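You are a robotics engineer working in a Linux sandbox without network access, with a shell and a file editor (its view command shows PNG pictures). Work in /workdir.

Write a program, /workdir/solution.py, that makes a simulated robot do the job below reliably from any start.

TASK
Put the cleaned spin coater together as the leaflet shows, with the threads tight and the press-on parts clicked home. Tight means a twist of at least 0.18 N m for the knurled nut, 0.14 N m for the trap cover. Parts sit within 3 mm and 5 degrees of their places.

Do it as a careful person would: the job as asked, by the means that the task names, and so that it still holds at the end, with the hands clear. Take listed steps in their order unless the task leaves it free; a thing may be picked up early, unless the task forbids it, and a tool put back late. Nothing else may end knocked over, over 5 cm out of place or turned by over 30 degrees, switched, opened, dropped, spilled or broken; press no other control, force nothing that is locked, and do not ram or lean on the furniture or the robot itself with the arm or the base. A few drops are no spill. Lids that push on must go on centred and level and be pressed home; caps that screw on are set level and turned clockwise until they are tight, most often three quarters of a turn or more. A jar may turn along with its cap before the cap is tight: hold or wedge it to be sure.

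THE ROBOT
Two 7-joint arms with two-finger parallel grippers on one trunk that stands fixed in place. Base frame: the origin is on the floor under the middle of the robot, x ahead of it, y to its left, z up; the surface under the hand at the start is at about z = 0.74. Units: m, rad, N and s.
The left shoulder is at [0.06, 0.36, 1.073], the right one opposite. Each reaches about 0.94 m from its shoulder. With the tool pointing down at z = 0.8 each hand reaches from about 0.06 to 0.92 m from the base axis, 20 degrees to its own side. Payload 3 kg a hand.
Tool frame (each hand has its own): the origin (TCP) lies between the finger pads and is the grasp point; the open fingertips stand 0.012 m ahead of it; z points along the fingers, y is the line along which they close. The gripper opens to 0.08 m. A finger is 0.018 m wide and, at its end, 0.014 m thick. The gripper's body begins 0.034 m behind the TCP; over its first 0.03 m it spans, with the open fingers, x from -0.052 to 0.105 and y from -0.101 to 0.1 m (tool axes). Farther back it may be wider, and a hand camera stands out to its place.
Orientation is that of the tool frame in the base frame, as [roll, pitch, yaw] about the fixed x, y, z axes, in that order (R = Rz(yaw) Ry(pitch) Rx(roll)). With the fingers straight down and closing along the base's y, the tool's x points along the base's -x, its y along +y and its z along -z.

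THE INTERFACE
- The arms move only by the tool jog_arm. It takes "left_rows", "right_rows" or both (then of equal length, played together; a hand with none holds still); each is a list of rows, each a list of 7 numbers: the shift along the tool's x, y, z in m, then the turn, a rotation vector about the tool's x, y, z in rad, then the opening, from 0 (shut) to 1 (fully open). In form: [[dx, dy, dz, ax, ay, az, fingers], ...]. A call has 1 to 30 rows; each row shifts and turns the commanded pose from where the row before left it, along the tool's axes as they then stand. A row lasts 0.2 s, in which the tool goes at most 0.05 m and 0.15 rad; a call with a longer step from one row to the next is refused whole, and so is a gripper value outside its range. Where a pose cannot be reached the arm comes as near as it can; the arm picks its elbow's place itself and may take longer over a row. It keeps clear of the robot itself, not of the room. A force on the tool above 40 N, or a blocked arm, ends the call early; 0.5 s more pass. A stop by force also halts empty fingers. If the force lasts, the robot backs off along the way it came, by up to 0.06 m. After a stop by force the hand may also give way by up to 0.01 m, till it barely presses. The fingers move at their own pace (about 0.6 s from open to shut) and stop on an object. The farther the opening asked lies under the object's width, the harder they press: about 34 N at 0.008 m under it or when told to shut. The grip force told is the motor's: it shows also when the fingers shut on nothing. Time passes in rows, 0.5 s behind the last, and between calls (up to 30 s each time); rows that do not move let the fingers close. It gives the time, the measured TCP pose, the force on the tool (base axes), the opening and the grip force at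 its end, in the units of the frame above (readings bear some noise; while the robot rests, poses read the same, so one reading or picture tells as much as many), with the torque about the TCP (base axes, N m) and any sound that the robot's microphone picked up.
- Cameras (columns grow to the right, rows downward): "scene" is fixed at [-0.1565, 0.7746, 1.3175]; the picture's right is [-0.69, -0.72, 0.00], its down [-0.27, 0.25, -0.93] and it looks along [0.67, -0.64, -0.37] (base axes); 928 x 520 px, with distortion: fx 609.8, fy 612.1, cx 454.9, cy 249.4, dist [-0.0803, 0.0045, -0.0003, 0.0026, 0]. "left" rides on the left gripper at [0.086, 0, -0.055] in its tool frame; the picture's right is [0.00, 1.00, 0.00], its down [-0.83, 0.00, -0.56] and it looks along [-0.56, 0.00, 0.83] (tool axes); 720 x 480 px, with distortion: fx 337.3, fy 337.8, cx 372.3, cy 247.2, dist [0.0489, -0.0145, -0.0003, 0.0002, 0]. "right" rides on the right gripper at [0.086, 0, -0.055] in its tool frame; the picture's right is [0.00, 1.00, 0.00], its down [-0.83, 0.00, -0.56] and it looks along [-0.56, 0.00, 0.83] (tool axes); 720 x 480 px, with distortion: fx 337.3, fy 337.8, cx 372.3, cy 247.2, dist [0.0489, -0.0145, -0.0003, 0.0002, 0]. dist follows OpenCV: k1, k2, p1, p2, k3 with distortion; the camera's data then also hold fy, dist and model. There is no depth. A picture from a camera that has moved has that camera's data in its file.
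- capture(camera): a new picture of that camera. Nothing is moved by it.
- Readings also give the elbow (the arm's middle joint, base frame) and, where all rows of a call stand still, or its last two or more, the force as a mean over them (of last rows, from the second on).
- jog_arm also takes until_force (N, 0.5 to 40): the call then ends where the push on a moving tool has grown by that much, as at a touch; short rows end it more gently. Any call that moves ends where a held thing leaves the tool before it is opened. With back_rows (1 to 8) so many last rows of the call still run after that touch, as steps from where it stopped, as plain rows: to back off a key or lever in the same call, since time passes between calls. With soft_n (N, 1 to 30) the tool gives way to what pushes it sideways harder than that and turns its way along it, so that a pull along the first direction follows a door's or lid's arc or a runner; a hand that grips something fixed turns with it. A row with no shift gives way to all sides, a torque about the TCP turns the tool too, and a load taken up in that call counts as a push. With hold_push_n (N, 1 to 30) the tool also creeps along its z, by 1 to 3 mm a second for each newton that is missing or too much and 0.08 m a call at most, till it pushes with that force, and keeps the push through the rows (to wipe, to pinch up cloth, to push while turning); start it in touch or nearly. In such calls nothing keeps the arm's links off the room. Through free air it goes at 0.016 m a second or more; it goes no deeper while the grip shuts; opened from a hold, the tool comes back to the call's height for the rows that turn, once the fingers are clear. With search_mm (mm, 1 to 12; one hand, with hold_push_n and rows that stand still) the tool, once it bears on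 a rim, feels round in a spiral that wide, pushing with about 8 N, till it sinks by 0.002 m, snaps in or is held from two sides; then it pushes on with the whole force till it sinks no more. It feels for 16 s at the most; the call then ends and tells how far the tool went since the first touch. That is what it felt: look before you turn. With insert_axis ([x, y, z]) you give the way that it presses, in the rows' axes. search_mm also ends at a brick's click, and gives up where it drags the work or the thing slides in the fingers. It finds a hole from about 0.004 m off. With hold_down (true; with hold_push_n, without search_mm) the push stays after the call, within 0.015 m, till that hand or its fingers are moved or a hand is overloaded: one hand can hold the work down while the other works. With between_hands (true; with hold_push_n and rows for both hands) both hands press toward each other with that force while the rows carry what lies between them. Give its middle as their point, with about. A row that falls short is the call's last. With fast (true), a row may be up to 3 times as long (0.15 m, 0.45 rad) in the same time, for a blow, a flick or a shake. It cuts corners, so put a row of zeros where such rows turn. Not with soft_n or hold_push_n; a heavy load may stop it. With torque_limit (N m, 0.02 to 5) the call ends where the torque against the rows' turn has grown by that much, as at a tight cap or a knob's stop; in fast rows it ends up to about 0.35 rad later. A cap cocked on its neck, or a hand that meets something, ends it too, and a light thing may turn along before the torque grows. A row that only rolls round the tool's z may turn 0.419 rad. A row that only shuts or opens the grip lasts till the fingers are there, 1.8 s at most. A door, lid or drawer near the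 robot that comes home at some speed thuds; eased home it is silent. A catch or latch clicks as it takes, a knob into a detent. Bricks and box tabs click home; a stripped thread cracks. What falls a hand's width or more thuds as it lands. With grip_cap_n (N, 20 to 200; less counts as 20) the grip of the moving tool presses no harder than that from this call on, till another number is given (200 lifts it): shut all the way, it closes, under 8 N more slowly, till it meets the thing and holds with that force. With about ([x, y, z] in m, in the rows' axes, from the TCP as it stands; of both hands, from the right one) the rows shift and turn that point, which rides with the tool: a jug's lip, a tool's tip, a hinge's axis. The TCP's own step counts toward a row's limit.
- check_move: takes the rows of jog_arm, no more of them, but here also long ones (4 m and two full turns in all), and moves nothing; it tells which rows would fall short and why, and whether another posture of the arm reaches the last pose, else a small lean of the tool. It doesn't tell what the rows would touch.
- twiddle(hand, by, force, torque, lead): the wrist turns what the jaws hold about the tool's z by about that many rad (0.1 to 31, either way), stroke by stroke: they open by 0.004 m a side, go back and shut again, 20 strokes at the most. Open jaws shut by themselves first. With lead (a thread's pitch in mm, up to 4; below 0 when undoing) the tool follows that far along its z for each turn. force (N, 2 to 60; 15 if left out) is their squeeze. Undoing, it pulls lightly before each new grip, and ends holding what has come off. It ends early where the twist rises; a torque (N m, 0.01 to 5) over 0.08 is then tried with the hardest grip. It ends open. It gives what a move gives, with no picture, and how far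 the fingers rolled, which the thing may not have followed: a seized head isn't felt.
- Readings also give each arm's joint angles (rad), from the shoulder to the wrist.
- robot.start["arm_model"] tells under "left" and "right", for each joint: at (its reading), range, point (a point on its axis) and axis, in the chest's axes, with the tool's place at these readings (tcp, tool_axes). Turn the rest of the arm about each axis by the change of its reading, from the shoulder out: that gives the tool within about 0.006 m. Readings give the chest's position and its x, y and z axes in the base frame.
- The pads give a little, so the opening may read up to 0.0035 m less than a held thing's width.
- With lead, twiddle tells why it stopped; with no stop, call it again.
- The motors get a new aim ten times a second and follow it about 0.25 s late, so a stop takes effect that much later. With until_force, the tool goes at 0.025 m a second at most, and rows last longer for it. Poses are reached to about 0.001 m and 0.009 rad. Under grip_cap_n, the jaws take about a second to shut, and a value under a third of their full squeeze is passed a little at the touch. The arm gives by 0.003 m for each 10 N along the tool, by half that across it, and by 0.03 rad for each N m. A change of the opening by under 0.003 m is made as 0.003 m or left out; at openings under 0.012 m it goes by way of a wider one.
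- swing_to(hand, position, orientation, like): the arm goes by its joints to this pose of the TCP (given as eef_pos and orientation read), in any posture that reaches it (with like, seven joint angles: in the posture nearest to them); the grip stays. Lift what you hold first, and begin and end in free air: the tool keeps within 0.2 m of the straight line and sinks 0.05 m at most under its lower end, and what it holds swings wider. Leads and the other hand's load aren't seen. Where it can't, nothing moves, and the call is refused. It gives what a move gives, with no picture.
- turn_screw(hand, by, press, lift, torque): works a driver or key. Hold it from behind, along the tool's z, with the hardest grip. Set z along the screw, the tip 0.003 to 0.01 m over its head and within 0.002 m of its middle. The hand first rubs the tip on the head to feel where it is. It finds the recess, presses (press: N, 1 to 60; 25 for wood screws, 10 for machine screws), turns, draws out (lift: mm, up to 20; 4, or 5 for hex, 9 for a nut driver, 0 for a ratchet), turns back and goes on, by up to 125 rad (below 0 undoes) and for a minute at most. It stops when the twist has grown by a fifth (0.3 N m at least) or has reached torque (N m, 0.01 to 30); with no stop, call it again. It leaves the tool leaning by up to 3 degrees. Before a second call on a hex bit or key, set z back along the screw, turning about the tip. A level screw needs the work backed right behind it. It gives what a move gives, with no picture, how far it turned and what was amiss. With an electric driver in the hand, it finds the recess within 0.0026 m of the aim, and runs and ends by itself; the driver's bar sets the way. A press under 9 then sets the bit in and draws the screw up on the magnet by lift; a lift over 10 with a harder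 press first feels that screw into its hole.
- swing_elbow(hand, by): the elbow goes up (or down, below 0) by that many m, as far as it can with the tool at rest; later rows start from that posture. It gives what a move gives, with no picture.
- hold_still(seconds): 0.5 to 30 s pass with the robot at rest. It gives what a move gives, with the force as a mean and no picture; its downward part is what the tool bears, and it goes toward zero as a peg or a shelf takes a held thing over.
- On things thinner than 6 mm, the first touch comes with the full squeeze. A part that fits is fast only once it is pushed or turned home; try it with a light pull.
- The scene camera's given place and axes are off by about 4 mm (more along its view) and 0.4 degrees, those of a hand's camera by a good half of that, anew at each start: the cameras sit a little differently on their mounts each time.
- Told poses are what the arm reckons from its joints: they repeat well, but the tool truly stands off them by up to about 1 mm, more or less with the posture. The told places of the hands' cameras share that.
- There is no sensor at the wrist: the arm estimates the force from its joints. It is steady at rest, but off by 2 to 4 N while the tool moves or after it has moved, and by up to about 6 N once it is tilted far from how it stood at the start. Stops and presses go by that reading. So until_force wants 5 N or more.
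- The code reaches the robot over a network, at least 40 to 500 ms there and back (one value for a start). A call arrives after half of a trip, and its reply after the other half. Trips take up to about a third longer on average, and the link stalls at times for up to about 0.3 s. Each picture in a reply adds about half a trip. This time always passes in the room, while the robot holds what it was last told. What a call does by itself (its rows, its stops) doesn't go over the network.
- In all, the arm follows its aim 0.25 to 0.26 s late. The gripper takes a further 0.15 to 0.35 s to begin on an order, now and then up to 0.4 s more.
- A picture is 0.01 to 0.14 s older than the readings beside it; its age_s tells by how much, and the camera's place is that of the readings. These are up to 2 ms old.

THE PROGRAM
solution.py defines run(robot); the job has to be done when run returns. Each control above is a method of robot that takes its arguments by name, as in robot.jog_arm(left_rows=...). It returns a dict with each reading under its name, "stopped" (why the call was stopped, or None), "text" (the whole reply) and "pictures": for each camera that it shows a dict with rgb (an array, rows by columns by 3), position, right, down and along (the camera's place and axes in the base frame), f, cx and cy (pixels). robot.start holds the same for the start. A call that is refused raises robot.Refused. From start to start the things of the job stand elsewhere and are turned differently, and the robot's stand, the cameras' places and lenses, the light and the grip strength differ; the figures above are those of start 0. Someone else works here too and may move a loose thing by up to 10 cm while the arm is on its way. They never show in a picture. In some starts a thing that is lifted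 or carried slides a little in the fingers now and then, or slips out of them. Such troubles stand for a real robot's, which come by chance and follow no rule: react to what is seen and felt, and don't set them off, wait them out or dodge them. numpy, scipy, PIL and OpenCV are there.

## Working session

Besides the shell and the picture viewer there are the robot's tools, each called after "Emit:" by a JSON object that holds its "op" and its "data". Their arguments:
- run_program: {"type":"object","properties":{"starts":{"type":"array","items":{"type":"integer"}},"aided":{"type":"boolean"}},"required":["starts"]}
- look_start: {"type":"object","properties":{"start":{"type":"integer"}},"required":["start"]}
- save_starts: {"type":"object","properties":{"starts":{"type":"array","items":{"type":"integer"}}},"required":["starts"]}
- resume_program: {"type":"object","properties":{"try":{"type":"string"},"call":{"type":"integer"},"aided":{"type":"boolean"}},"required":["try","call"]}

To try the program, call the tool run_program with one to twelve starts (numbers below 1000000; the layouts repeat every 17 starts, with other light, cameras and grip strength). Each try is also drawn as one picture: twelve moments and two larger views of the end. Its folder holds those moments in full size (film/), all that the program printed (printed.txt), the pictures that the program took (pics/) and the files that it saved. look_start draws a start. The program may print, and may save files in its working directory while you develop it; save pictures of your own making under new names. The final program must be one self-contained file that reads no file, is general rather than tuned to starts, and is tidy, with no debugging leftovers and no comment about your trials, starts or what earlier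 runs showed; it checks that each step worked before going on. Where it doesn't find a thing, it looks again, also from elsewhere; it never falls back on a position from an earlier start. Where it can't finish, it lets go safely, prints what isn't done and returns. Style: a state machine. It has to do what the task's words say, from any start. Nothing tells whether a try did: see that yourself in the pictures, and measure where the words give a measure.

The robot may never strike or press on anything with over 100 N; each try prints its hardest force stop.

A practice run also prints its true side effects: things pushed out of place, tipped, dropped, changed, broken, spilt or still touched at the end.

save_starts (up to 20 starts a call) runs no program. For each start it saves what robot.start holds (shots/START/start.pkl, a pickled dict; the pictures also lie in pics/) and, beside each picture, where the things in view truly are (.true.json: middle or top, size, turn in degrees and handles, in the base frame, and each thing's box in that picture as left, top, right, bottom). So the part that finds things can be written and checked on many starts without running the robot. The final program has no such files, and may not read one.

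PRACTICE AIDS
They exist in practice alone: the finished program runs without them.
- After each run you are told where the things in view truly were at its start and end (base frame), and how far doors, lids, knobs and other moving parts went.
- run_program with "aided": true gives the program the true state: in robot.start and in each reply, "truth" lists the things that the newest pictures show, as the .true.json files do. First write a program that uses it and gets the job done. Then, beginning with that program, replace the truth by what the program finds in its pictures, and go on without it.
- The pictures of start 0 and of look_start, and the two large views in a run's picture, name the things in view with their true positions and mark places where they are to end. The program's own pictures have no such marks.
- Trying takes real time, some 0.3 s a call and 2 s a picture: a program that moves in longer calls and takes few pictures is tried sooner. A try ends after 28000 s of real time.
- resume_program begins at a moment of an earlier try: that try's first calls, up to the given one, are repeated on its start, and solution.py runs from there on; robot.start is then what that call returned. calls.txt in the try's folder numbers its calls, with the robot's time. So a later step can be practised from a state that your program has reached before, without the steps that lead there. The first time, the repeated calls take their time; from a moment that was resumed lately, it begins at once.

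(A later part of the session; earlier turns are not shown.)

```bash
cd /workdir; cat src/h_job.py
```

```text
# --------------------------------------------------------------------------------------
# The job, as a state machine
# --------------------------------------------------------------------------------------

STATIONS = [(0.34, 0.58), (0.53, 0.58), (0.72, 0.58), (0.74, 0.34), (0.72, 0.10),
            (0.53, 0.10), (0.53, 0.34), (0.34, 0.10), (0.34, 0.34)]
STATION_SHIFTS = [(0, 0), (0.04, -0.06), (-0.03, 0.06)]
MOST_SETBACKS, MOST_PLANS = 7, 14   # for one part
MOST_SHOVES = 6
IN_PLACE, ALIGNED = 2.5 * MM, 1.2 * MM
SEEN, FAINT = 0.38, 0.28            # the support from which on a thing counts as seen, or just barely


class State(Enum):
    SURVEY = auto()      # picture the table and find the base
    CALIBRATE = auto()   # learn how the cameras sit on the hands
    FIND = auto()        # find the loose parts in those pictures
    SEEK = auto()        # look from near for a part that lies, has toppled or was moved
    CHOOSE = auto()      # plan the leaflet's next step
    SHOVE = auto()       # push the base to where there is reach and room
    APPROACH = auto()    # look at the part from near
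    GRASP = auto()
    OFFER = auto()       # hold a toppled part out to the other hand
    TAKE = auto()        # take it by its top with that hand
    BRING = auto()       # bring it over its place and look at both
    INSERT = auto()
    RELEASE = auto()
    PRESS = auto()       # press it home with the fingertips if it has not clicked in the grip
    INSPECT = auto()
    SCREW = auto()
    ALIGN = auto()       # swing the dispense arm over the spindle
    RECOVER = auto()
    FINISH = auto()
    DONE = auto()


class Job:
    """Each state is a method that does one step, checks it and returns the next state."""

    def __init__(self, robot):
        reading = dict(robot.start)
        self.robot = robot
        self.arms = [Arm(robot, "left", reading), Arm(robot, "right", reading)]
        self.bench = Bench()
        self.planner = Planner(self.bench, self.arms)
        self.steps = list(PARTS.values())   # what is still to be done, in the leaflet's order
        self.part = self.steps[0]           # the part in hand, or about to be
        self.arm = self.arms[1]             # the arm at work; the other one is parked
        self.setbacks, self.plans = Counter(), Counter()
        self.surveys = self.shoves = 0
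        self.failed = None                  # the state of the last setback since the last survey
        self.calibrated = False
        self.views = []
        self.lost = {}                      # where parts were before they went missing
        self.leads = []                     # where they may be now
        self.push = self.plan = self.handover = self.way = None
        self.hold = None                    # the part's pose in the tool, while it is held
        self.unscrewed = 0.0                # rad that a threaded part is still to be turned

    @property
    def held(self):
        return Body(self.part.solids, self.arm.pose @ self.hold)

    @property
    def foot(self):
        """The height of the held part's foot over the table, in mm."""
        return (self.held.pose[2, 3] - self.bench.base.pose[2, 3]) / MM

    @property
    def puzzled(self):
        """Whether a plain search for the part has already been in vain."""
        return self.setbacks[self.part.name] >= 2

    def run(self, state=State.SURVEY):
        while state is not State.DONE:
            try:
                state = getattr(self, state.name.lower())()
            except (Setback, self.robot.Refused) as setback:
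                hopeless, self.failed = self.note(setback) > MOST_SETBACKS + 2, state
                state = State.DONE if state is State.FINISH else State.FINISH if hopeless else State.RECOVER
        left = ", ".join(part.name for part in self.steps)
        print(f"Not done: {left}." if left else "The spin coater is put together.")

    def note(self, setback):
        """Reports a setback; tells how many the present part has had."""
        print(f"{self.part.name}: {setback}")
        self.setbacks[self.part.name] += 1
        return self.setbacks[self.part.name]

    # ---- Knowing the table

    def survey(self):
        shift = STATION_SHIFTS[self.surveys % len(STATION_SHIFTS)]
        self.surveys += 1
        self.views, self.failed = [], None
        for arm in sorted(self.arms, key=lambda arm: arm is self.arm):
            self.park(self.take_turn(arm))
            for x, y in np.add(STATIONS, shift):
                self.planner.travel(arm, frame((x, arm.side * y, HIGH), DOWN))
                self.views.append(arm.look())
        if self.bench.base is None or self.refit_base(self.views, spans=freedom(14, 14, yaw=8)) < SEEN:
            base = find_base(self.views, Sweep(self.views))
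            if base is None:
                raise Setback("the base was not found")
            self.bench.base = base
        return State.FIND if self.calibrated else State.CALIBRATE

    def calibrate(self):
        bench = self.bench
        far = {arm: [view for view in self.views if view.arm is arm] for arm in self.arms}
        for arm in self.arms:
            bench.base, _ = fit_camera(arm, far[arm], bench.base)
        bench.surroundings = find_surroundings(self.views, Sweep(self.views), bench.base)
        over_post = carry(bench.base.pose, np.array([*POST, 255]) * MM)
        for arm in self.arms[::-1]:
            near = self.look_round(arm, self.planner.lookouts(arm, over_post))
            bench.base, share = fit_camera(arm, far[arm] + near, bench.base)
            if share < SEEN:
                raise Setback("the base does not show where it was found")
        self.calibrated = True
        return State.FIND

    def find(self):
        bench, sweep = self.bench, Sweep(self.views)
        bench.surroundings = find_surroundings(self.views, sweep, bench.base)
        last, bench.loose = bench.loose, {}
        for name, body in last.items():
            fitted, share, _ = examine(self.views, body, bench.obstacles())
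            if share > 0.35 and name != self.part.name:
                bench.loose[name] = fitted
            else:
                self.lost[name] = body.ground
        unknown = [part for part in self.missing() if part.name not in self.lost and stands(part.stances[0])]
        bench.loose |= find_upright(self.views, sweep, unknown, bench)
        del sweep
        count = 6 + 4 * self.setbacks[self.part.name]
        self.leads = find_leads(self.views, self.missing(), self.lost, bench, count, self.puzzled)
        return State.SEEK

    def seek(self):
        if not self.leads:
            return State.CHOOSE
        spot, others, offers = self.leads[0][1], self.bench.obstacles(), []
        views = self.look_round(*self.planner.viewpoints(spot, max(part.size for part in self.missing())))
        for part, its_spot in self.leads:
            if np.linalg.norm(its_spot - spot) < 0.02 and part not in (offer[1] for offer in offers):
                body, merit = find_fallen(views, part, its_spot, others, 6, self.puzzled and part.name in self.lost)
                offers.append((merit + 0.1 * np.log(part.size) if merit > FAINT else -np.inf, part, body))
        merit, part, body = max(offers, key=lambda offer: offer[0])
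        self.leads = [lead for lead in self.leads if np.linalg.norm(lead[1] - spot) >= 0.02]
        if np.isfinite(merit):
            self.leads = [lead for lead in self.leads if lead[0] is not part]
            if part.tube and part.name in self.lost:
                body = min(body, end_for_end(part, body),
                           key=lambda way: np.linalg.norm(way.pose[:3, 3] - self.lost[part.name]))
            self.bench.loose[part.name] = body
        return State.SEEK

    def missing(self):
        return [part for part in self.steps if part.name not in self.bench.mounted | self.bench.loose]

    def look_round(self, arm, lookouts):
        views = []
        for pose, posture in lookouts:
            self.planner.travel(self.take_turn(arm), pose, posture)
            views.append(arm.look())
        return views

    def refit_base(self, views, hiding=(), spans=freedom(3, 3)):
        """Fits the base with all that is on it to the views; tells how well they bear it out."""
        self.bench.base.pose[2, 3] = TABLE
        bodies = self.bench.assembly()
        pivot = frame(self.bench.goal(self.part)[:3, 3])
        motion, share = settle(views, bodies, hiding, freedom(2, 2, 0.5, yaw=0.5), spans, pivot)
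        if share > SEEN:
            self.bench.base = self.bench.base.moved(motion)
        return share

    def check_base(self, *views, hiding=()):
        if self.refit_base(views, hiding) < SEEN:
            raise Setback("the base does not show where it was")

    def refit(self, body, views, others, span=0.0, rise=0.0):
        """The body, which stands on something level, fitted to the views, and its support."""
        turning = lies(body.pose) or isinstance(body.solids[0], Block)
        motion, share = settle(views, [body], others, freedom(2, 2, rise, yaw=2 * turning),
                               freedom(span, span, yaw=3 * turning) if span else None)
        return body.moved(motion), share

    # ---- Making ready for the next step

    def choose(self):
        if not self.steps:
            return State.FINISH
        planner, self.part = self.planner, self.steps[0]
        part, may_shove = self.part, self.shoves < MOST_SHOVES
        self.plans[part.name] += 1
        if self.plans[part.name] > MOST_PLANS or self.setbacks[part.name] >= MOST_SETBACKS:
            return State.FINISH
        if part.name in self.bench.mounted:
            return State.SCREW
        if part.name not in self.bench.loose:
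            raise Setback("it was not found")
        self.push = may_shove and planner.drawing_near(self.steps)
        if not self.push:
            self.plan = planner.moving(part, self.arm)
            if not roomy(self.plan, TIGHT):
                if clearing := planner.clearing(part, self.arm):
                    self.part, self.plan = clearing
                else:
                    self.push = may_shove and planner.making_room(part, self.steps)
        if not self.push and not self.plan:
            raise Setback("there is no way to take it")
        return State.SHOVE if self.push else State.APPROACH

    def shove(self):
        """The fingers rise a little as they slide the base, which takes weight off its feet."""
        push, bench = self.push, self.bench
        arm, course = self.take_turn(push.arm), unit(push.shift)
        start = inverse(bench.base.pose) @ push.way.poses[0]
        self.shoves += 1
        arm.ask_opening(push.opening)
        self.planner.travel(arm, push.way.poses[-1], push.way.posture)
        self.check_base(arm.look())
        start, touch = bench.base.pose @ start, push.gap * course
        arm.close_in(start)
        if not push.gap:
            arm.shut()
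        pushed, distance, rise = 0.0, np.linalg.norm(push.shift), (8 if push.gap else 3) * MM
        for _ in range(15):
            stopped = arm.feel(touch + (distance - pushed) * course + rise * UP, 36,
                               via=(touch, touch + (5 * course + 3 * UP) * MM))
            before, pushed = pushed, max((arm.pose - start)[:3, 3] @ course - push.gap, 0)
            arm.move(shifted(start, pushed * course + touch), shifted(start, pushed * course))
            if not stopped or pushed > distance - 8 * MM or pushed < before + 2 * MM:
                break
        bench.base = bench.base.moved(frame(pushed * course))
        arm.open(push.opening)
        arm.move(back(arm.pose, STANDOFF), step=0.02)
        return State.SURVEY

    # ---- Fetching a part

    def approach(self):
        name, pick = self.part.name, self.plan.pick
        arm = self.take_turn(self.plan.arm)
        arm.ask_opening(self.plan.width + SLACK)
        self.planner.travel(arm, pick.poses[-1], pick.posture)
        self.views = [arm.look()]
        expected, others = self.bench.loose[name], self.bench.obstacles(name)
        body, share = self.refit(expected, self.views, others, span=8)
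        if name in self.lost and not self.part.tube:
            flipped, _ = self.refit(end_for_end(self.part, body), self.views, others, span=2)
            body, share = likelier(self.views, [body, flipped], others)
        if share < SEEN:
            raise Setback("it is not where it was seen")
        self.bench.loose[name] = body
        if np.linalg.norm((body.pose - expected.pose)[:3, 3]) > 5 * MM:
            return State.CHOOSE
        pick.poses = body.pose @ inverse(expected.pose) @ pick.poses
        return State.GRASP

    def grasp(self):
        arm, name = self.arm, self.part.name
        others = self.bench.obstacles(name)
        arm.close_in(self.plan.pick.poses[0])
        self.views.append(arm.look())
        body, share = self.refit(self.bench.loose[name], self.views, others, rise=0.7)
        if min(share, support(sights_of(self.views[-1:], [body], others))) < FAINT:
            raise Setback("it does not lie between the fingers")
        self.bench.loose[name] = body
        arm.shut()
        if self.plan.target and not self.plan.target.final:
            self.plan.width = min(self.plan.width, arm.opening + 2 * MM)
        if not arm.grips(self.plan.width):
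            raise Setback("the fingers did not close on it")
        body, _ = self.refit(body, [arm.look()], others, span=2)
        self.hold = inverse(arm.pose) @ squared(body)
        arm.move(shifted(arm.pose, 0.06 * UP), step=0.02)
        return State.BRING if self.plan.target else State.OFFER

    def offer(self):
        arm, part, width = self.arm, self.part, self.plan.width
        self.check_grip()
        self.has_slid(arm.look())
        self.way, self.handover = (self.planner.meeting(arm, part, self.hold, width, {})
                                   or self.planner.meeting(arm, part, self.hold, width, {}, SCANT) or (None, None))
        if self.way is None:
            raise Setback("it cannot be handed over as it is held")
        self.planner.travel(arm, self.way.poses[0], self.way.posture, Body(part.solids, self.hold).skin, part.name)
        if self.has_slid(arm.look()):
            return State.OFFER
        self.handover.pick.poses = arm.pose @ inverse(self.way.poses[0]) @ self.handover.pick.poses
        return State.TAKE

    def take(self):
        giver, taker, plan = self.arm, self.handover.arm, self.handover
        hold, views = inverse(plan.pick.poses[0]) @ self.held.pose, []
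        taker.ask_opening(plan.width + SLACK)
        self.planner.travel(taker, plan.pick.poses[-1], plan.pick.posture, but=self.part.name)
        for distance in (0.06, 0.03, 0.03):
            views.append(taker.look())
            motion, share = settle(views, [self.held], [hand_body(giver.pose, giver.opening)],
                                   freedom(1, 1, 1, pitch=1), freedom(2, 2, 2), giver.pose)
            if share > FAINT:
                self.hold = inverse(giver.pose) @ motion @ self.held.pose
            taker.move(back(self.held.pose @ inverse(hold), distance), step=0.02)
        taker.close_in(self.held.pose @ inverse(hold))
        taker.shut()
        if not taker.grips(plan.width):
            raise Setback("the second hand did not get it")
        giver.open(self.plan.width + RELEASE)
        self.arm, self.plan, self.hold = taker, plan, hold
        giver.move(back(giver.pose, 0.09), step=0.02)
        self.park(giver)
        return State.BRING

    def bring(self):
        arm, part, bench = self.arm, self.part, self.bench
        self.check_grip()
        self.way = self.planner.placing(arm, part, self.hold, self.plan.width, self.plan.target)
        if self.way is None:
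            raise Setback("there is no way to put it in as it is held")
        self.planner.travel(arm, self.way.poses[-1], self.way.posture,
                            Body(part.solids, self.hold).skin, part.name)
        view = arm.look()
        if self.has_slid(view):
            return State.BRING
        if self.plan.target.final:
            self.check_base(view, hiding=[self.held])
            if part.host:
                host, share = self.refit(bench.on_base(part.host), [view],
                                         [self.held, *bench.assembly(part.host)], span=4)
                if share > SEEN:
                    bench.mounted[part.host] = inverse(bench.base.pose) @ host.pose
        return State.INSERT

    def check_grip(self):
        if not self.arm.grips(self.plan.width):
            raise Setback("it has slipped out")

    def has_slid(self, view):
        """Whether the part has slid or swung in the fingers; if so, takes over how it lies now.

        The more a guess supposes, the better the picture has to bear it out.
        """
        across, _, along = self.hold[:3, 2]
        crosswise = abs(along) < 0.65
        pivot = view.tool @ frame(rotation=turn((0, 0 if crosswise else np.arctan(across / along), 0)))
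        guesses = [(0.0, freedom(y=1, z=0.5), None),
                   (0.08, freedom(0.3 + crosswise, 0.5, 2, pitch=0.3), freedom(4 * crosswise, z=10)),
                   (0.11, freedom(2, 0.5, 0.5, pitch=0.3), freedom(10)),
                   (0.19, freedom(0.3 + crosswise, 0.5, 2, pitch=2), freedom(4 * crosswise, z=10, pitch=16))]
        fits = [settle([view], [self.held], [], spreads, spans, pivot) for _, spreads, spans in guesses]
        best = np.argmax([share - handicap for (_, share), (handicap, _, _) in zip(fits, guesses)])
        if best:
            self.hold = inverse(view.tool) @ fits[best][0] @ view.tool @ self.hold
        return bool(best)

    # ---- Putting it in its place

    def insert(self):
        arm, part, target = self.arm, self.part, self.plan.target
        goal = self.way.poses[0] @ self.hold
        if target.final:
            home = self.bench.goal(part)
            goal = upright(*home[:3, 3], heading(home if part.offsets else goal))
        tool = goal @ inverse(self.hold)
        arm.move(self.way.poses[1], shifted(tool, (target.depth + 0.025) * UP), step=0.02)
        for height in (0.012, 0.004):
            arm.move(shifted(arm.pose, (goal - self.held.pose)[:3, 3] + (target.depth + height) * UP))
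        if not target.final:
            arm.feel(-0.016 * UP)
            return State.RELEASE
        arm.heard = ""
        for attempt in range(5):
            if attempt > (self.foot < part.mouth - 20):
                arm.search(10)
            arm.feel((part.rests - 7 - self.foot) * MM * UP, 14 if attempt else 8, step=2.5 * MM)
            self.check_grip()
            doubt = np.clip((part.mouth - part.rests) / 3, 1.7, 5 if attempt > 1 else 1.7)
            if self.foot < part.rests + doubt:
                if part.clicks:
                    arm.press(28, (part.rests - part.seat + 2) * MM)
                return State.RELEASE
        raise Setback("it does not go in")

    def release(self):
        arm, part = self.arm, self.part
        self.bench.loose[part.name] = self.held
        self.hold = None
        arm.open(self.plan.width + RELEASE)
        arm.move(back(arm.pose, 0.045), step=0.02)
        return State.PRESS if self.plan.target.final and part.clicks and "snap" not in arm.heard else State.INSPECT

    def press(self):
        arm, part = self.arm, self.part
        top = np.r_[self.bench.loose[part.name].pose[:2, 3], TABLE + part.rests * MM + part.height]
        fingers = carry(arm.pose, finger_points(0))
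        tips = fingers[fingers[:, 2] < fingers[:, 2].min() + 1.5 * MM].mean(0)
        away, shift = arm.pose, top + 0.01 * UP - tips
        raised, above = shifted(away, max(shift[2], 0) * UP), shifted(away, shift)
        arm.shut()
        arm.move(raised, above, step=0.02)
        arm.feel(-0.02 * UP)
        arm.press(33, 0.01)
        arm.move(above, raised, away, step=0.02)
        arm.open(self.plan.width + RELEASE)
        if "snap" not in arm.heard:
            raise Setback("it does not click home")
        return State.INSPECT

    def inspect(self):
        arm, part, bench = self.arm, self.part, self.bench
        left = bench.loose[part.name]
        if not self.plan.target.final:
            bench.loose[part.name] = left.moved(frame((TABLE - left.ground[2]) * UP))
            return State.SURVEY if self.failed else State.CHOOSE
        height = TABLE + (part.rests if part.pitch else part.seat) * MM
        left, views = Body(part.solids, upright(*left.pose[:2, 3], height, heading(left.pose))), []
        for lookout in [None, *self.planner.lookouts(arm, left.centre + 0.11 * UP)[:3]]:
            if lookout:
                self.planner.travel(arm, *lookout)
            views.append(arm.look())
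            self.refit_base(views, [left])
            body, share = self.refit(left, views[-2:], bench.assembly(), span=5 if lookout else 3)
            off = np.linalg.norm((body.pose - bench.base.pose @ part.home)[:2, 3]) * (part.name not in SWINGING)
            if share > SEEN and off < IN_PLACE:
                break
        if share < SEEN:
            raise Setback("it does not show in its place")
        if off > IN_PLACE and not part.clicks and self.setbacks[part.name] < 2:
            self.note("it sits off its place")
            bench.loose[part.name] = body
            return State.CHOOSE
        del bench.loose[part.name]
        bench.mounted[part.name] = inverse(bench.base.pose) @ body.pose
        if part.pitch:
            self.unscrewed = 2 * np.pi * (part.rests - part.seat) / part.pitch
        else:
            self.steps.pop(0)
        return State.ALIGN if part.name == SWINGING[-1] else State.CHOOSE

    def align(self):
        """Shuts the fingers on the syringe where it ought to be, and beyond that if it stays behind."""
        part, bench, aim = self.part, self.bench, 0.0
        width = part.width * MM + SLACK
        for attempt in range(4):
            if abs(aside := self.measure_swing()) < ALIGNED:
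                break
            aim -= aside if attempt else np.sign(aside) * MM
            tools = [bench.base.pose @ part.home @ upright(0, aim, 0, yaw) @ frame(part.grips[0] * MM * UP, DOWN)
                     for yaw in np.radians((0, 180, -20, 20, 160, 200))]
            picks = [(pick, arm) for arm in self.arms if (pick := self.planner.picking(arm, part, tools, width))]
            if not picks:
                raise Setback("there is no way to align it")
            pick, arm = max(picks, key=lambda offer: offer[1] is self.arm)
            self.take_turn(arm).ask_opening(width + SLACK)
            self.planner.travel(arm, pick.poses[-1], pick.posture)
            arm.close_in(pick.poses[0])
            arm.shut()
            arm.open(width + SLACK)
            arm.move(pick.poses[-1], step=0.02)
        return State.CHOOSE

    def measure_swing(self):
        """How far the dispense arm's end lies beside the spindle, judged by the arm's heading."""
        bench, name = self.bench, SWINGING[0]
        views = self.look_round(*self.planner.viewpoints(bench.on_base(name).centre, 0.12))
        self.check_base(*views)
        bar = bench.on_base(name)
        motion, share = settle(views, [bar], bench.assembly(name), freedom(1, 1, 0.5, yaw=1), freedom(yaw=4), bar.pose)
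        if share < FAINT:
            raise Setback("the dispense arm does not show where it was")
        swing = about(PARTS[name].home, np.r_[np.zeros(5), heading(inverse(bench.base.pose) @ motion @ bar.pose)])
        bench.mounted |= {each: swing @ PARTS[each].home for each in SWINGING}
        return bench.mounted[SWINGING[-1]][1, 3]

    def screw(self):
        part, bench = self.part, self.bench
        offers = [(*strokes, arm) for arm in self.arms
                  if (strokes := self.planner.strokes(arm, part, bench.goal(part)))]
        if not offers:
            raise Setback("there is no room to turn it")
        first, posture, longest, arm = max(offers, key=lambda offer: offer[2] + 0.5 * (offer[3] is self.arm))
        self.take_turn(arm).ask_opening(part.width * MM + SLACK)
        self.planner.travel(arm, back(first, STANDOFF), posture)
        self.check_base(arm.look())
        self.unscrewed = max(self.unscrewed, 0)
        first[:3, 3] = bench.goal(part)[:3, 3] + part.grips[0] * MM * UP
        stops = 0
        while stops < (2 if self.unscrewed < 1 else 4):
            if self.unscrewed < -8:
                raise Setback("it does not get tight")
            stops = stops + 1 if self.stroke(first, longest) else stops * (self.unscrewed < 0)
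        if self.unscrewed > 5:
            raise Setback("it binds before it is down")
        arm.move(back(arm.pose, 0.045), step=0.02)
        bench.mounted[part.name][2, 3] = part.home[2, 3]
        self.steps.pop(0)
        return State.CHOOSE

    def stroke(self, first, longest):
        """Takes the threaded part anew and turns it on, slowly near the end; tells whether it stopped.

        The twist asked for is well over the one needed, for its reading is rough. It is
        lowered where the count of turns shows that the fingers slip.
        """
        arm, part = self.arm, self.part
        tool = shifted(first, max(self.unscrewed, 0) / (2 * np.pi) * part.pitch * MM * UP)
        if arm.pose[2, 3] > tool[2, 3] + 0.01:
            arm.close_in(tool)
        arm.move(tool)
        arm.shut()
        if not arm.grips(part.width * MM):
            raise Setback("the fingers did not close on it")
        angle, pace = (self.unscrewed - 2, 0.4) if self.unscrewed > 3 else (max(self.unscrewed, 0) + 0.7, 0.06)
        limit = float(np.interp(self.unscrewed, (-5, -2), (part.tight + 0.08, 0.4)))
        stopped, turned = arm.roll(min(angle, longest, 30 * pace), pace, torque_limit=limit)
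        self.unscrewed -= turned
        arm.open(part.width * MM + SLACK)
        arm.roll(-max(turned, 0.01))
        return bool(stopped)

    # ---- Setbacks, and the end

    def recover(self):
        arm, part, failures = self.arm, self.part, self.setbacks[self.part.name]
        self.withdraw(self.planner.other(arm), 0.09)
        self.park(self.planner.other(arm))
        if self.hold is not None and arm.grips(self.plan.width):
            if self.failed is State.INSERT:
                arm.nudge(shifted(arm.pose, max(part.mouth + 30 - self.foot, 10) * MM * UP))
            if self.way is None or failures % 3 == 0:
                self.plan.target = self.planner.setting_down(arm, part, self.hold, self.plan.width) or self.plan.target
            return State.BRING if self.plan.target else State.OFFER
        if self.hold is not None:
            self.note_drop()
        self.withdraw(arm, 0.04)
        if failures >= MOST_SETBACKS:
            return State.FINISH
        return State.INSPECT if self.failed is State.RELEASE else State.SURVEY

    def note_drop(self):
        """Takes the part that has slipped out to be straight below: where it was, in its place or on the table."""
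        held, part, bench = self.held, self.part, self.bench
        if np.linalg.norm((held.pose - bench.loose[part.name].pose)[:2, 3]) > 0.01:
            home = np.linalg.norm((held.pose - bench.goal(part))[:2, 3]) < 0.01
            bench.loose[part.name] = held.moved(frame((TABLE + home * part.rests * MM - held.ground[2]) * UP))
        self.hold = None

    def finish(self):
        if self.hold is not None:
            self.arm.feel((TABLE - 5 * MM - self.held.ground[2]) * UP)
            self.withdraw(self.arm, 0.04)
        self.park(self.arm)
        return State.DONE

    def withdraw(self, arm, distance):
        """Opens the fingers and draws them out from among things."""
        if arm.asked == 0:
            arm.open(arm.opening + SLACK)
        if not self.is_parked(arm):
            arm.nudge(back(arm.pose, distance))

    def take_turn(self, arm):
        """Makes this the arm at work, with the other one out of its way."""
        if arm is not self.arm:
            self.park(self.arm)
            self.arm = arm
        return arm

    def park(self, arm):
        if not self.is_parked(arm):
            self.planner.travel(arm, park_pose(arm.side))
        arm.open(FULL_OPENING)

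    @staticmethod
    def is_parked(arm):
        return np.abs(arm.pose - park_pose(arm.side)).max() < 0.02


def run(robot):
    Job(robot).run()
```

```bash
cd /workdir; cat src/c_catalogue.py src/d_arm.py
```

```text
# --------------------------------------------------------------------------------------
# The coater's parts and the things around them. Lengths are in mm, heights from the foot.
# --------------------------------------------------------------------------------------

def drum(radius, top, foot=0, bore=0, chamfer=0, hollow=None, rims=(), **more):
    """A cylinder or tube, with the rims that it has anyway and some more.

    `hollow` is the radius and the depth of a recess in its foot.
    """
    inner, depth = hollow or (bore, 0)
    own = [(inner, foot), (radius, foot), (radius, top - chamfer), (radius - chamfer, top), (bore, top)]
    section = own + [(bore, foot + depth), (inner, foot + depth)] * bool(hollow)
    return Turned(section, [rim for rim in sorted(set(own)) + list(rims) if rim[0] > 0], **more)


def chuck(radius, grooves):
    marks = [(middle + side, 22.2) for middle in grooves for side in (-0.5, 0.5)]
    return [drum(radius, 22, 15, marks=marks), drum(9.4, 15, hollow=(4.4, 12))]


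TABLE = 0.74
DECK = 63
SPINDLE, POST, KNOB_SHAFT = (-58, 0), (47, 0), (110, -66)
JAR_RING, TRAP, SMALL_PEG, MEDIUM_PEG = (110, -12), (110, 58), (47, -60), (47, 62)

HOUSING = [Block((-139, -89, 6), (139, 89, DECK - 0.5))]
FIXTURES = [
    drum(18, 83, DECK, at=SPINDLE, chamfer=2), drum(5.9, 95, 83, at=SPINDLE),
    drum(4, 108, 95, at=SPINDLE, chamfer=1), drum(12.9, 113, DECK, at=POST),
    Block((42, -5, 113), (52, 5, 187)), drum(4, 203.5, 187, at=POST, chamfer=1),
    drum(24, 75, DECK, bore=21, rims=[(21, DECK)], at=JAR_RING),
    drum(14.4, 71.3, DECK, at=TRAP),
    drum(2.9, 85.6, 72, at=TRAP, chamfer=0.8), drum(7, 65, DECK, at=KNOB_SHAFT),
    drum(2.9, 77, 65, at=KNOB_SHAFT, chamfer=0.8),
    drum(4, 75, DECK, at=SMALL_PEG, chamfer=1), drum(4, 75, DECK, at=MEDIUM_PEG, chamfer=1)]

LEAFLET = [Block((0, -210, 0), (1, 210, 312), lean=np.radians(29))]
LEAFLET_FOOT = [Block((0, -210, 0), (1, 210, 1))]
BESIDE_LEAFLET = [Block((0, low, 0), (1, low + 100, 1)) for low in (-320, 220)]
STAND = [Block((-54, -24, 0), (54, 24, 27))]
LINER_BOX = [Block((-90, -54.5, 0), (90, 54.5, 60))]


@dataclass(eq=False)
class Part:
    """A part, where it belongs and how it is handled."""

    name: str
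    solids: list
    tint: tuple           # how much lighter than the table it looks, at least and at most, and how much redder
    place: tuple          # in the base's frame
    mouth: float          # height of its foot over the table as it meets what takes it
    seat: float           # the same when it is home
    grips: tuple          # heights over its foot at which the fingers may take it
    width: float          # between the fingers
    host: str = None      # the part that takes it, if not the base
    rests: float = None   # height of its foot before it is pressed or screwed home
    wall: tuple = None    # radius, height and thickness of a wall that may be pinched
    skirt: tuple = None   # the same for a pinch from the foot's side
    clicks: bool = False
    pitch: float = 0.0
    tight: float = 0.0    # N m
    offsets: tuple = ()   # places along a bar at which it may be taken
    tube: bool = False    # both of its ends look alike

    def __post_init__(self):
        self.rests = self.rests or self.seat
        self.home = frame(np.array([*self.place, self.seat]) * MM)
        skin = Body(self.solids, np.eye(4)).skin
        outline = np.c_[np.hypot(skin[:, 0], skin[:, 1]), skin[:, 2]]
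        (self.radius, self.height), self.size = outline.max(0), np.ptp(skin, axis=0).max()
        self.wide = self.size > 0.08
        self.stances = [standing(Body(self.solids, frame(rotation=turn((0, slope, 0))))).pose
                        for slope in ([0] if self.wide else hull_slopes(outline))]

    def radii(self, heights):
        """Its outer radius at each of the heights."""
        radii = np.arange(0, self.radius, 0.25 * MM)
        points = np.stack(np.broadcast_arrays(radii, 0, heights[:, None]), -1).reshape(-1, 3)
        inside = np.min([solid.distance(points) for solid in self.solids], axis=0) < 0
        return (inside.reshape(-1, len(radii)) * radii).max(1)


def hull_slopes(outline):
    """The slopes, from 0 at the foot to pi at the top, of the sides on which a turned body can rest."""
    hull = cv2.convexHull(np.vstack([outline, outline * (-1, 1)]).astype(np.float32))[:, 0]
    sides = np.roll(hull, -1, 0) - hull
    return sorted({round(abs(np.arctan2(rise, run)), 3) for run, rise in sides if np.hypot(run, rise) > 6.5 * MM})


PARTS = {part.name: part for part in [
    Part("catch bowl",
         [drum(65, 42, bore=62.2, rims=[(62, 4)]), Turned([(21, 0), (63, 0), (63, 4), (21, 4)]),
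          drum(21.8, 18, 4, bore=18.5)],
         (0.34, 0.34, 0.05), SPINDLE, 83, 62, (19,), 43.6, wall=(63.6, 40, 2.8), skirt=(40.6, 2, 48.8)),
    Part("spindle guard", [drum(26, 12, bore=6.5, chamfer=2, hollow=(23, 8))],
         (0.4, 0.75, -0.15), SPINDLE, 87, 75.3, (14,), 52),
    Part("large chuck", chuck(25, (7.5, 14.9, 21.2)),
         (-2, -0.6, 0.04), SPINDLE, 108, 95.6, (22,), 50, rests=97.3, clicks=True),
    Part("fragment adapter", [drum(28.8, 10, bore=2.5, hollow=(25.6, 6), marks=[(4.3, 10.7), (5.9, 10.7)])],
         (0.3, 0.6, -0.07), SPINDLE, 118, 111.6, (13.5,), 57.6, host="large chuck"),
    Part("splash ring",
         [Turned([(58, 0), (61.5, 0), (61.5, 7), (67, 7), (67, 10), (62, 10), (45.5, 26), (45.5, 39),
                  (42, 39), (42, 25), (58, 9)],
                 [(57.5, 0), (61.3, 1), (67, 7), (67, 10), (45.5, 26), (45.5, 39), (42, 38.5)])],
         (0.1, 0.1, 0.02), SPINDLE, 104, 97.8, (), 0, host="catch bowl",
         wall=(43.75, 41.5, 3.5), skirt=(59.5, -6.8, 4)),
    Part("lid",
         [drum(46.9, 9.5, 6, bore=8), Turned([(38, 0), (41.5, 0), (41.5, 6), (38, 6)], [(38, 0), (41.5, 0)]),
          drum(15, 26.5, 10, bore=8)],
         (-0.84, -0.84, 0.1), SPINDLE, 137, 131, (24,), 30, host="splash ring", skirt=(39.75, -7.8, 3.5)),
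    Part("speed knob", [drum(11.7, 17.6, hollow=(3.4, 12))],
         (-0.6, -0.43, 0.94), KNOB_SHAFT, 77, 64.5, (16, 20), 23.4, rests=65.8, clicks=True),
    Part("waste jar",
         [Turned([(0, 0), (19, 0), (20, 1), (20, 34), (14, 40), (14, 50), (0, 50)],
                 [(19.3, 0), (20, 15.3), (20, 29), (20, 34), (14, 50)])],
         (-0.47, 0, 0.4), JAR_RING, 75, 62.8, (32, 36), 40),
    Part("bronze element", [drum(9, 24, bore=3.4)],
         (-0.7, -0.25, 0.35), TRAP, 86, 71, (20, 25), 18, tube=True),
    Part("vent cap", [drum(18, 12, hollow=(14.5, 8)), drum(3, 18, 12)],
         (0.35, 0.7, -0.1), JAR_RING, 113, 104.5, (13.5,), 36, host="waste jar", rests=105.7, clicks=True),
    Part("trap cover", [drum(18.5, 42, hollow=(15, 39))],
         (0, 0.55, -0.09), TRAP, 72, 63, (38,), 37, rests=67.5, pitch=1.5, tight=0.14),
    Part("small chuck", [drum(7.5, 22, hollow=(4.4, 12), marks=[(r, 22.2) for r in (1.7, 2.7, 4, 5, 5.9)])],
         (-1.8, -0.6, 0.02), SMALL_PEG, 75, 63, (21, 26), 15),
    Part("medium chuck", chuck(16, (4.8, 9.55, 13.55)),
         (-1.8, -0.3, 0.05), MEDIUM_PEG, 75, 63, (22, 26), 32),
    Part("post sleeve", [drum(12.5, 58, bore=7.8)],
         (-0.4, 0.4, -0.02), POST, 187, 113, (60,), 25, tube=True),
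    Part("dispense arm", [Block((-119, -14, 0), (14, 14, 16), [(0, 5.3, True), (-105, 4.3, False)])],
         (-1.4, -1.4, 0.13), POST, 203.5, 171, (14,), 28, offsets=(-8, -24, -44, -64, -84, -104)),
    Part("knurled nut", [drum(13.3, 16, 7.5, bore=4), drum(9, 7.5, bore=4)],
         (0.1, 0.4, 0.03), POST, 203.5, 187, (15,), 26.6, rests=194.5, pitch=1.25, tight=0.18),
    Part("syringe filter", [drum(3.7, 27), drum(15.1, 34, 27), drum(7.1, 44, 35, bore=3.4)],
         (0.4, 0.5, 0.02), SPINDLE, 187, 161.2, (37.5,), 30, host="dispense arm"),
    Part("resist syringe",
         [Turned([(0, 0), (2.7, 0), (2.7, 8), (11, 12), (11, 73.6), (0, 73.6)],
                 [(2.7, 0), (11, 12), (11, 73.6)],
                 [(11, h + side) for h in (23.5, 33.5, 43.5, 53.5) for side in (-0.4, 0.4)])],
         (-0.5, -0.4, 0.6), SPINDLE, 205, 197, (45, 58, 32, 66), 22, host="syringe filter", rests=199, clicks=True),
    Part("syringe head", [drum(14.5, 14.7, hollow=(11.4, 8)), drum(3, 22.2, 15.5)],
         (-1.8, -0.55, 0.08), SPINDLE, 271, 263, (13.5,), 29, host="resist syringe", rests=269, clicks=True)]}

SWINGING = ("dispense arm", "syringe filter", "resist syringe")   # these share the arm's play on its post


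# --------------------------------------------------------------------------------------
# Arms
# --------------------------------------------------------------------------------------

FULL_OPENING, NARROWEST = 0.08, 0.0125
SLACK, RELEASE = 0.010, 0.006
DOWN = np.diag([-1.0, 1.0, -1.0])
GAZE = np.array([-0.56, 0, 0.83])   # the way that a hand's camera looks, in the tool frame


class Setback(Exception):
    """A step did not go as planned."""


def tool_axes(yaw, tilt=0.0):
    """Fingers down. At yaw 0 the camera is toward the robot; a tilt raises the camera."""
    return turn(yaw * UP) @ turn((0, tilt, 0)) @ DOWN


def back(pose, distance):
    """The tool's pose drawn back along its fingers."""
    return pose @ frame((0, 0, -distance))


def lean_and_yaw(axes):
    """Splits the tool's axes into a lean from straight down and a roll about the fingers."""
    lean = turn_onto(-UP, axes[:, 2])
    return turn_vector(lean), heading(lean.T @ axes @ DOWN)


def slab(xs, ys, zs, spacing=6):
    sides = [np.linspace(low, high, int(abs(high - low) / spacing) + 2 if high != low else 1)
             for low, high in (xs, ys, zs)]
    return np.stack(np.meshgrid(*sides), -1).reshape(-1, 3) * MM


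PALM = np.vstack([
    slab((-20, 20), (-102, 102), (-34, -34)), slab((-22, 22), (-102, 102), (-70, -70), 11),
    slab((-52, -30), (-15, 15), (-40, -40)), slab((78, 107), (-13, 13), (-44, -44)),
    slab((20, 107), (-10, 10), (-68, -68)), slab((-22, 22), (-102, 102), (-105, -105), 11),
    *(circle(r * MM, z * MM * UP)[0] for r, z in ((32, -95), (44, -110), (44, -125), (70, -135),
                                                  (90, -140), (90, -200)))])
HAND_SOLIDS = [Block((-21, -102, -115), (21, 102, -34)), Block((-52, -15, -83), (-30, 15, -40)),
               Block((78, -13, -80), (107, 13, -44)), Block((20, -10, -80), (107, 10, -68)),
               drum(44, -95, -135), drum(90, -135, -320)]
PAD = slab((-9, 9), (0, 0), (-6, 12), 1)


def finger_points(opening):
    half = opening / 2 / MM
    finger = np.vstack([slab((-wide, wide), (half, half + thick), (z, z), 4) for z, wide, thick
                        in ((12, 9, 14), (2, 9, 16.5), (-6, 9.5, 19), (-14, 10, 21.5), (-24, 10, 26))])
    return np.vstack([finger, finger * (1, -1, 1)])


def hand_points(opening):
    """Points on the hand's surface in the tool frame."""
    return np.vstack([PALM, finger_points(opening)])


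def hand_body(pose, opening):
    """The hand with the wrist behind it, as something in the way."""
    half = opening / 2 / MM
    fingers = [Block((-wide, min(sides), low), (wide, max(sides), high))
               for wide, thick, low, high in ((9, 17, -6, 12), (10, 27, -34, -6))
               for sides in ((half, half + thick), (-half, -half - thick))]
    return Body(HAND_SOLIDS + fingers, pose)


class Linkage:
    """An arm's joints, to tell beforehand which poses it reaches."""

    MARGINS = (0.2, 0.15, 0.2, 0.58, 0.2, 0.12, 0.4), (-0.2, -0.15, -0.2, -0.07, -0.2, -0.12, -0.35)

    def __init__(self, model, chest):
        self.rest = np.array(model["at"])
        self.low, self.high = np.array(model["range"]).T + self.MARGINS
        self.pivots = carry(chest, model["point"])
        self.axes = unit(np.array(model["axis"]) @ chest[:3, :3].T)
        self.tool = chest @ frame(model["tcp"], np.transpose(model["tool_axes"]))

    def forward(self, joints):
        """Tool position and axes, and the joints' pivots and axes, for rows of angles."""
        spin, shift = np.tile(np.eye(3), (len(joints), 1, 1)), np.zeros((len(joints), 3))
        pivots, axes = [], []
        for pivot, axis, angle in zip(self.pivots, self.axes, (joints - self.rest).T):
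            pivots.append(spin @ pivot + shift)
            axes.append(spin @ axis)
            spin = spin @ Rotation.from_rotvec(angle[:, None] * axis).as_matrix()
            shift = pivots[-1] - spin @ pivot
        return (spin @ self.tool[:3, 3] + shift, spin @ self.tool[:3, :3],
                np.stack(pivots, 1), np.stack(axes, 1))

    def poses(self, joints):
        return list(map(frame, *self.forward(joints)[:2]))

    def solve(self, poses, seeds):
        """Joint angles near the seeds, and whether they reach the poses well inside the stops."""
        joints = np.clip(seeds, self.low, self.high)
        for _ in range(40):
            position, spin, pivots, axes = self.forward(joints)
            error = np.c_[poses[:, :3, 3] - position,
                          0.3 * turn_vector(poses[:, :3, :3] @ spin.transpose(0, 2, 1))]
            slope = np.concatenate([np.cross(axes, position[:, None] - pivots), 0.3 * axes], 2)
            normal = slope.transpose(0, 2, 1) @ slope + 4e-4 * np.eye(6)
            step = (slope @ np.linalg.solve(normal, error[..., None]))[..., 0]
            step /= np.maximum(1, np.abs(step).max(1, keepdims=True) / 0.3)
            joints = np.clip(joints + step, self.low, self.high)
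        return joints, np.linalg.norm(error, axis=1) < 0.5 * MM


class Arm:
    """One arm with its gripper."""

    STEP, TURN = 0.045, 0.14

    def __init__(self, robot, hand, reading):
        self.robot, self.hand = robot, hand
        self.side = 1 if hand == "left" else -1
        self.reading = reading   # the latest one, shared by both arms
        chest = frame(reading["chest position"], np.transpose(reading["chest axes"]))
        self.linkage = Linkage(reading["arm_model"][hand], chest)
        self.asked = FULL_OPENING
        self.mount = np.eye(4)
        self.heard = ""

    def told(self, name):
        return np.array(self.reading[f"{self.hand}_{name}"], float)

    @property
    def pose(self):
        axes = Rotation.from_euler("xyz", self.told("orientation")).as_matrix()
        return frame(self.told("eef_pos"), axes)

    @property
    def opening(self):
        return float(self.told("opening"))

    def postures(self, poses, seeds=None):
        """Elbow-up joint angles for the poses, and whether each is in reach."""
        if seeds is None:
            seeds = []
            for pose in poses:
                x, y, _ = pose[:3, 3] - self.linkage.pivots[0]
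                bearing = self.side * np.arctan2(y, x)
                roll = self.side * lean_and_yaw(pose[:3, :3])[1] - bearing
                seeds.append((-bearing, 0.3, 0, 1.9, 0, 1.3, wrap(roll + np.pi / 4) - np.pi / 4))
        return self.linkage.solve(np.array(poses), np.array(seeds))

    def rows(self, poses, step):
        rows, here = [], self.pose
        for goal in poses:
            change = inverse(here) @ goal
            shift, spin = change[:3, 3], turn_vector(change[:3, :3])
            count = int(max(np.linalg.norm(shift) / step, np.linalg.norm(spin) / self.TURN)) + 1
            rows += [[*(shift @ turn(spin * i / count) / count), *(spin / count)] for i in range(count)]
            here = goal
        return rows

    def call(self, control, **arguments):
        """Calls one of the robot's controls; tells why it was stopped, if it was."""
        reply = control(**arguments)
        self.reading.update(reply)
        self.heard += reply.get("heard") or ""
        return reply.get("stopped")

    def play(self, rows, **options):
        """Runs the rows; tells why they were stopped, if they were."""
        rows = [[*map(float, row), self.asked / FULL_OPENING] for row in rows]
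        for first in range(0, len(rows), 30):
            if stopped := self.call(self.robot.jog_arm, **{f"{self.hand}_rows": rows[first:first + 30]}, **options):
                return stopped
        return None

    def move(self, *poses, step=STEP):
        """Goes through free air."""
        self.check(self.play(self.rows(poses, step) + [np.zeros(6)]), poses[-1])

    def nudge(self, goal):
        """Goes gently toward the goal, as far as that can be done."""
        self.play(self.rows([goal], 0.02), until_force=25)

    def swing(self, goal, posture):
        """Goes through free air, all joints in step.

        It does so in legs that are nearly straight, which leave the robot no other way to choose.
        """
        start = self.told("joint angles")
        for legs in range(int(np.abs(posture - start).max() / 2) + 1, 13):
            joints = np.linspace(start, posture, 2 * legs + 1)
            poses = np.array(self.linkage.poses(joints))
            places = poses[:, :3, 3]
            if np.linalg.norm(places[1::2] - (places[:-1:2] + places[2::2]) / 2, axis=1).max() < 0.025:
                break
        for middle, pose, angles in zip(poses[1::2], [*poses[2:-1:2], goal], joints[2::2]):
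            try:
                self.check(self.call(self.robot.swing_to, hand=self.hand, position=pose[:3, 3].tolist(),
                                     orientation=roll_pitch_yaw(pose), like=angles.tolist()), pose)
            except self.robot.Refused:
                self.move(middle, pose)

    def check(self, stopped, goal):
        miss = inverse(goal) @ self.pose
        if stopped:
            raise Setback(stopped)
        if np.linalg.norm(miss[:3, 3]) > 8 * MM or np.linalg.norm(turn_vector(miss[:3, :3])) > 0.05:
            raise Setback("the arm fell short")

    def feel(self, shift, force=8.0, step=5 * MM, via=()):
        """Shifts the tool slowly, by way of some other shifts; tells whether it met something."""
        *passed, goal = (shifted(self.pose, each) for each in (*via, shift))
        met = bool(self.play(self.rows([*passed, goal], step), until_force=force))
        short = (inverse(self.pose) @ goal)[:3, 3]
        if not met and np.linalg.norm(short) > 1.2 * MM:
            self.play([(*-short, 0, 0, 0)])
            return True
        return met

    def close_in(self, goal):
        """Brings the open fingers to the goal along their own axis, feeling over the last of the way."""
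        self.move(back(goal, 0.03), step=0.02)
        self.feel((goal - self.pose)[:3, 3])
        if np.linalg.norm((goal - self.pose)[:3, 3]) > 3.5 * MM:
            raise Setback("something is in the fingers' way")

    def press(self, force, depth):
        """Pushes straight down, ever harder, till a click is heard or the tool has sunk by `depth`.

        It gives way to what pushes it sideways, which would jam a part.
        """
        idle, start, asked = self.told("ft_force"), self.pose, np.zeros(3)
        while "snap" not in self.heard and asked[2] > -0.035 and (start - self.pose)[2, 3] < depth:
            load = self.told("ft_force") - idle
            if load[2] > force:
                break
            step = 0.15 * MM * (load * (1, 1, 0) - np.clip(force + 3 - load[2], 10, 28) * UP)
            asked += step
            if self.play([(*step @ start[:3, :3], 0, 0, 0)]):
                return
        self.play([(*((self.pose - start)[:3, 3] - asked) @ start[:3, :3], 0, 0, 0)])

    def search(self, force):
        """Feels round for the way in, pressing straight down."""
        down = (-UP @ self.pose[:3, :3]).tolist()
        self.play(np.zeros((10, 6)), hold_push_n=force, search_mm=4, insert_axis=down)

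    def roll(self, angle, pace=0.4, **options):
        """Turns about the fingers; tells why it was stopped, if it was, and how far it got."""
        count, before = int(np.ceil(abs(angle) / pace - 1e-6)), self.pose
        stopped = self.play([(0, 0, 0, 0, 0, angle / count)] * count, **options)
        return stopped, angle / 2 + wrap(heading(inverse(before) @ self.pose) - angle / 2)

    def ask_opening(self, width):
        """Sets the opening that the fingers take with the next move."""
        self.asked = float(np.clip(width, NARROWEST, FULL_OPENING))

    def open(self, width):
        self.ask_opening(width)
        self.play([np.zeros(6)])

    def shut(self):
        self.asked = 0.0
        self.play([np.zeros(6)])

    def grips(self, width):
        return self.asked == 0 and max(width - 5 * MM, 1.2 * MM) < self.opening < width + 2.5 * MM

    def look(self):
        self.call(self.robot.capture, camera=self.hand)
        return View(self.reading["pictures"][self.hand], self)
```

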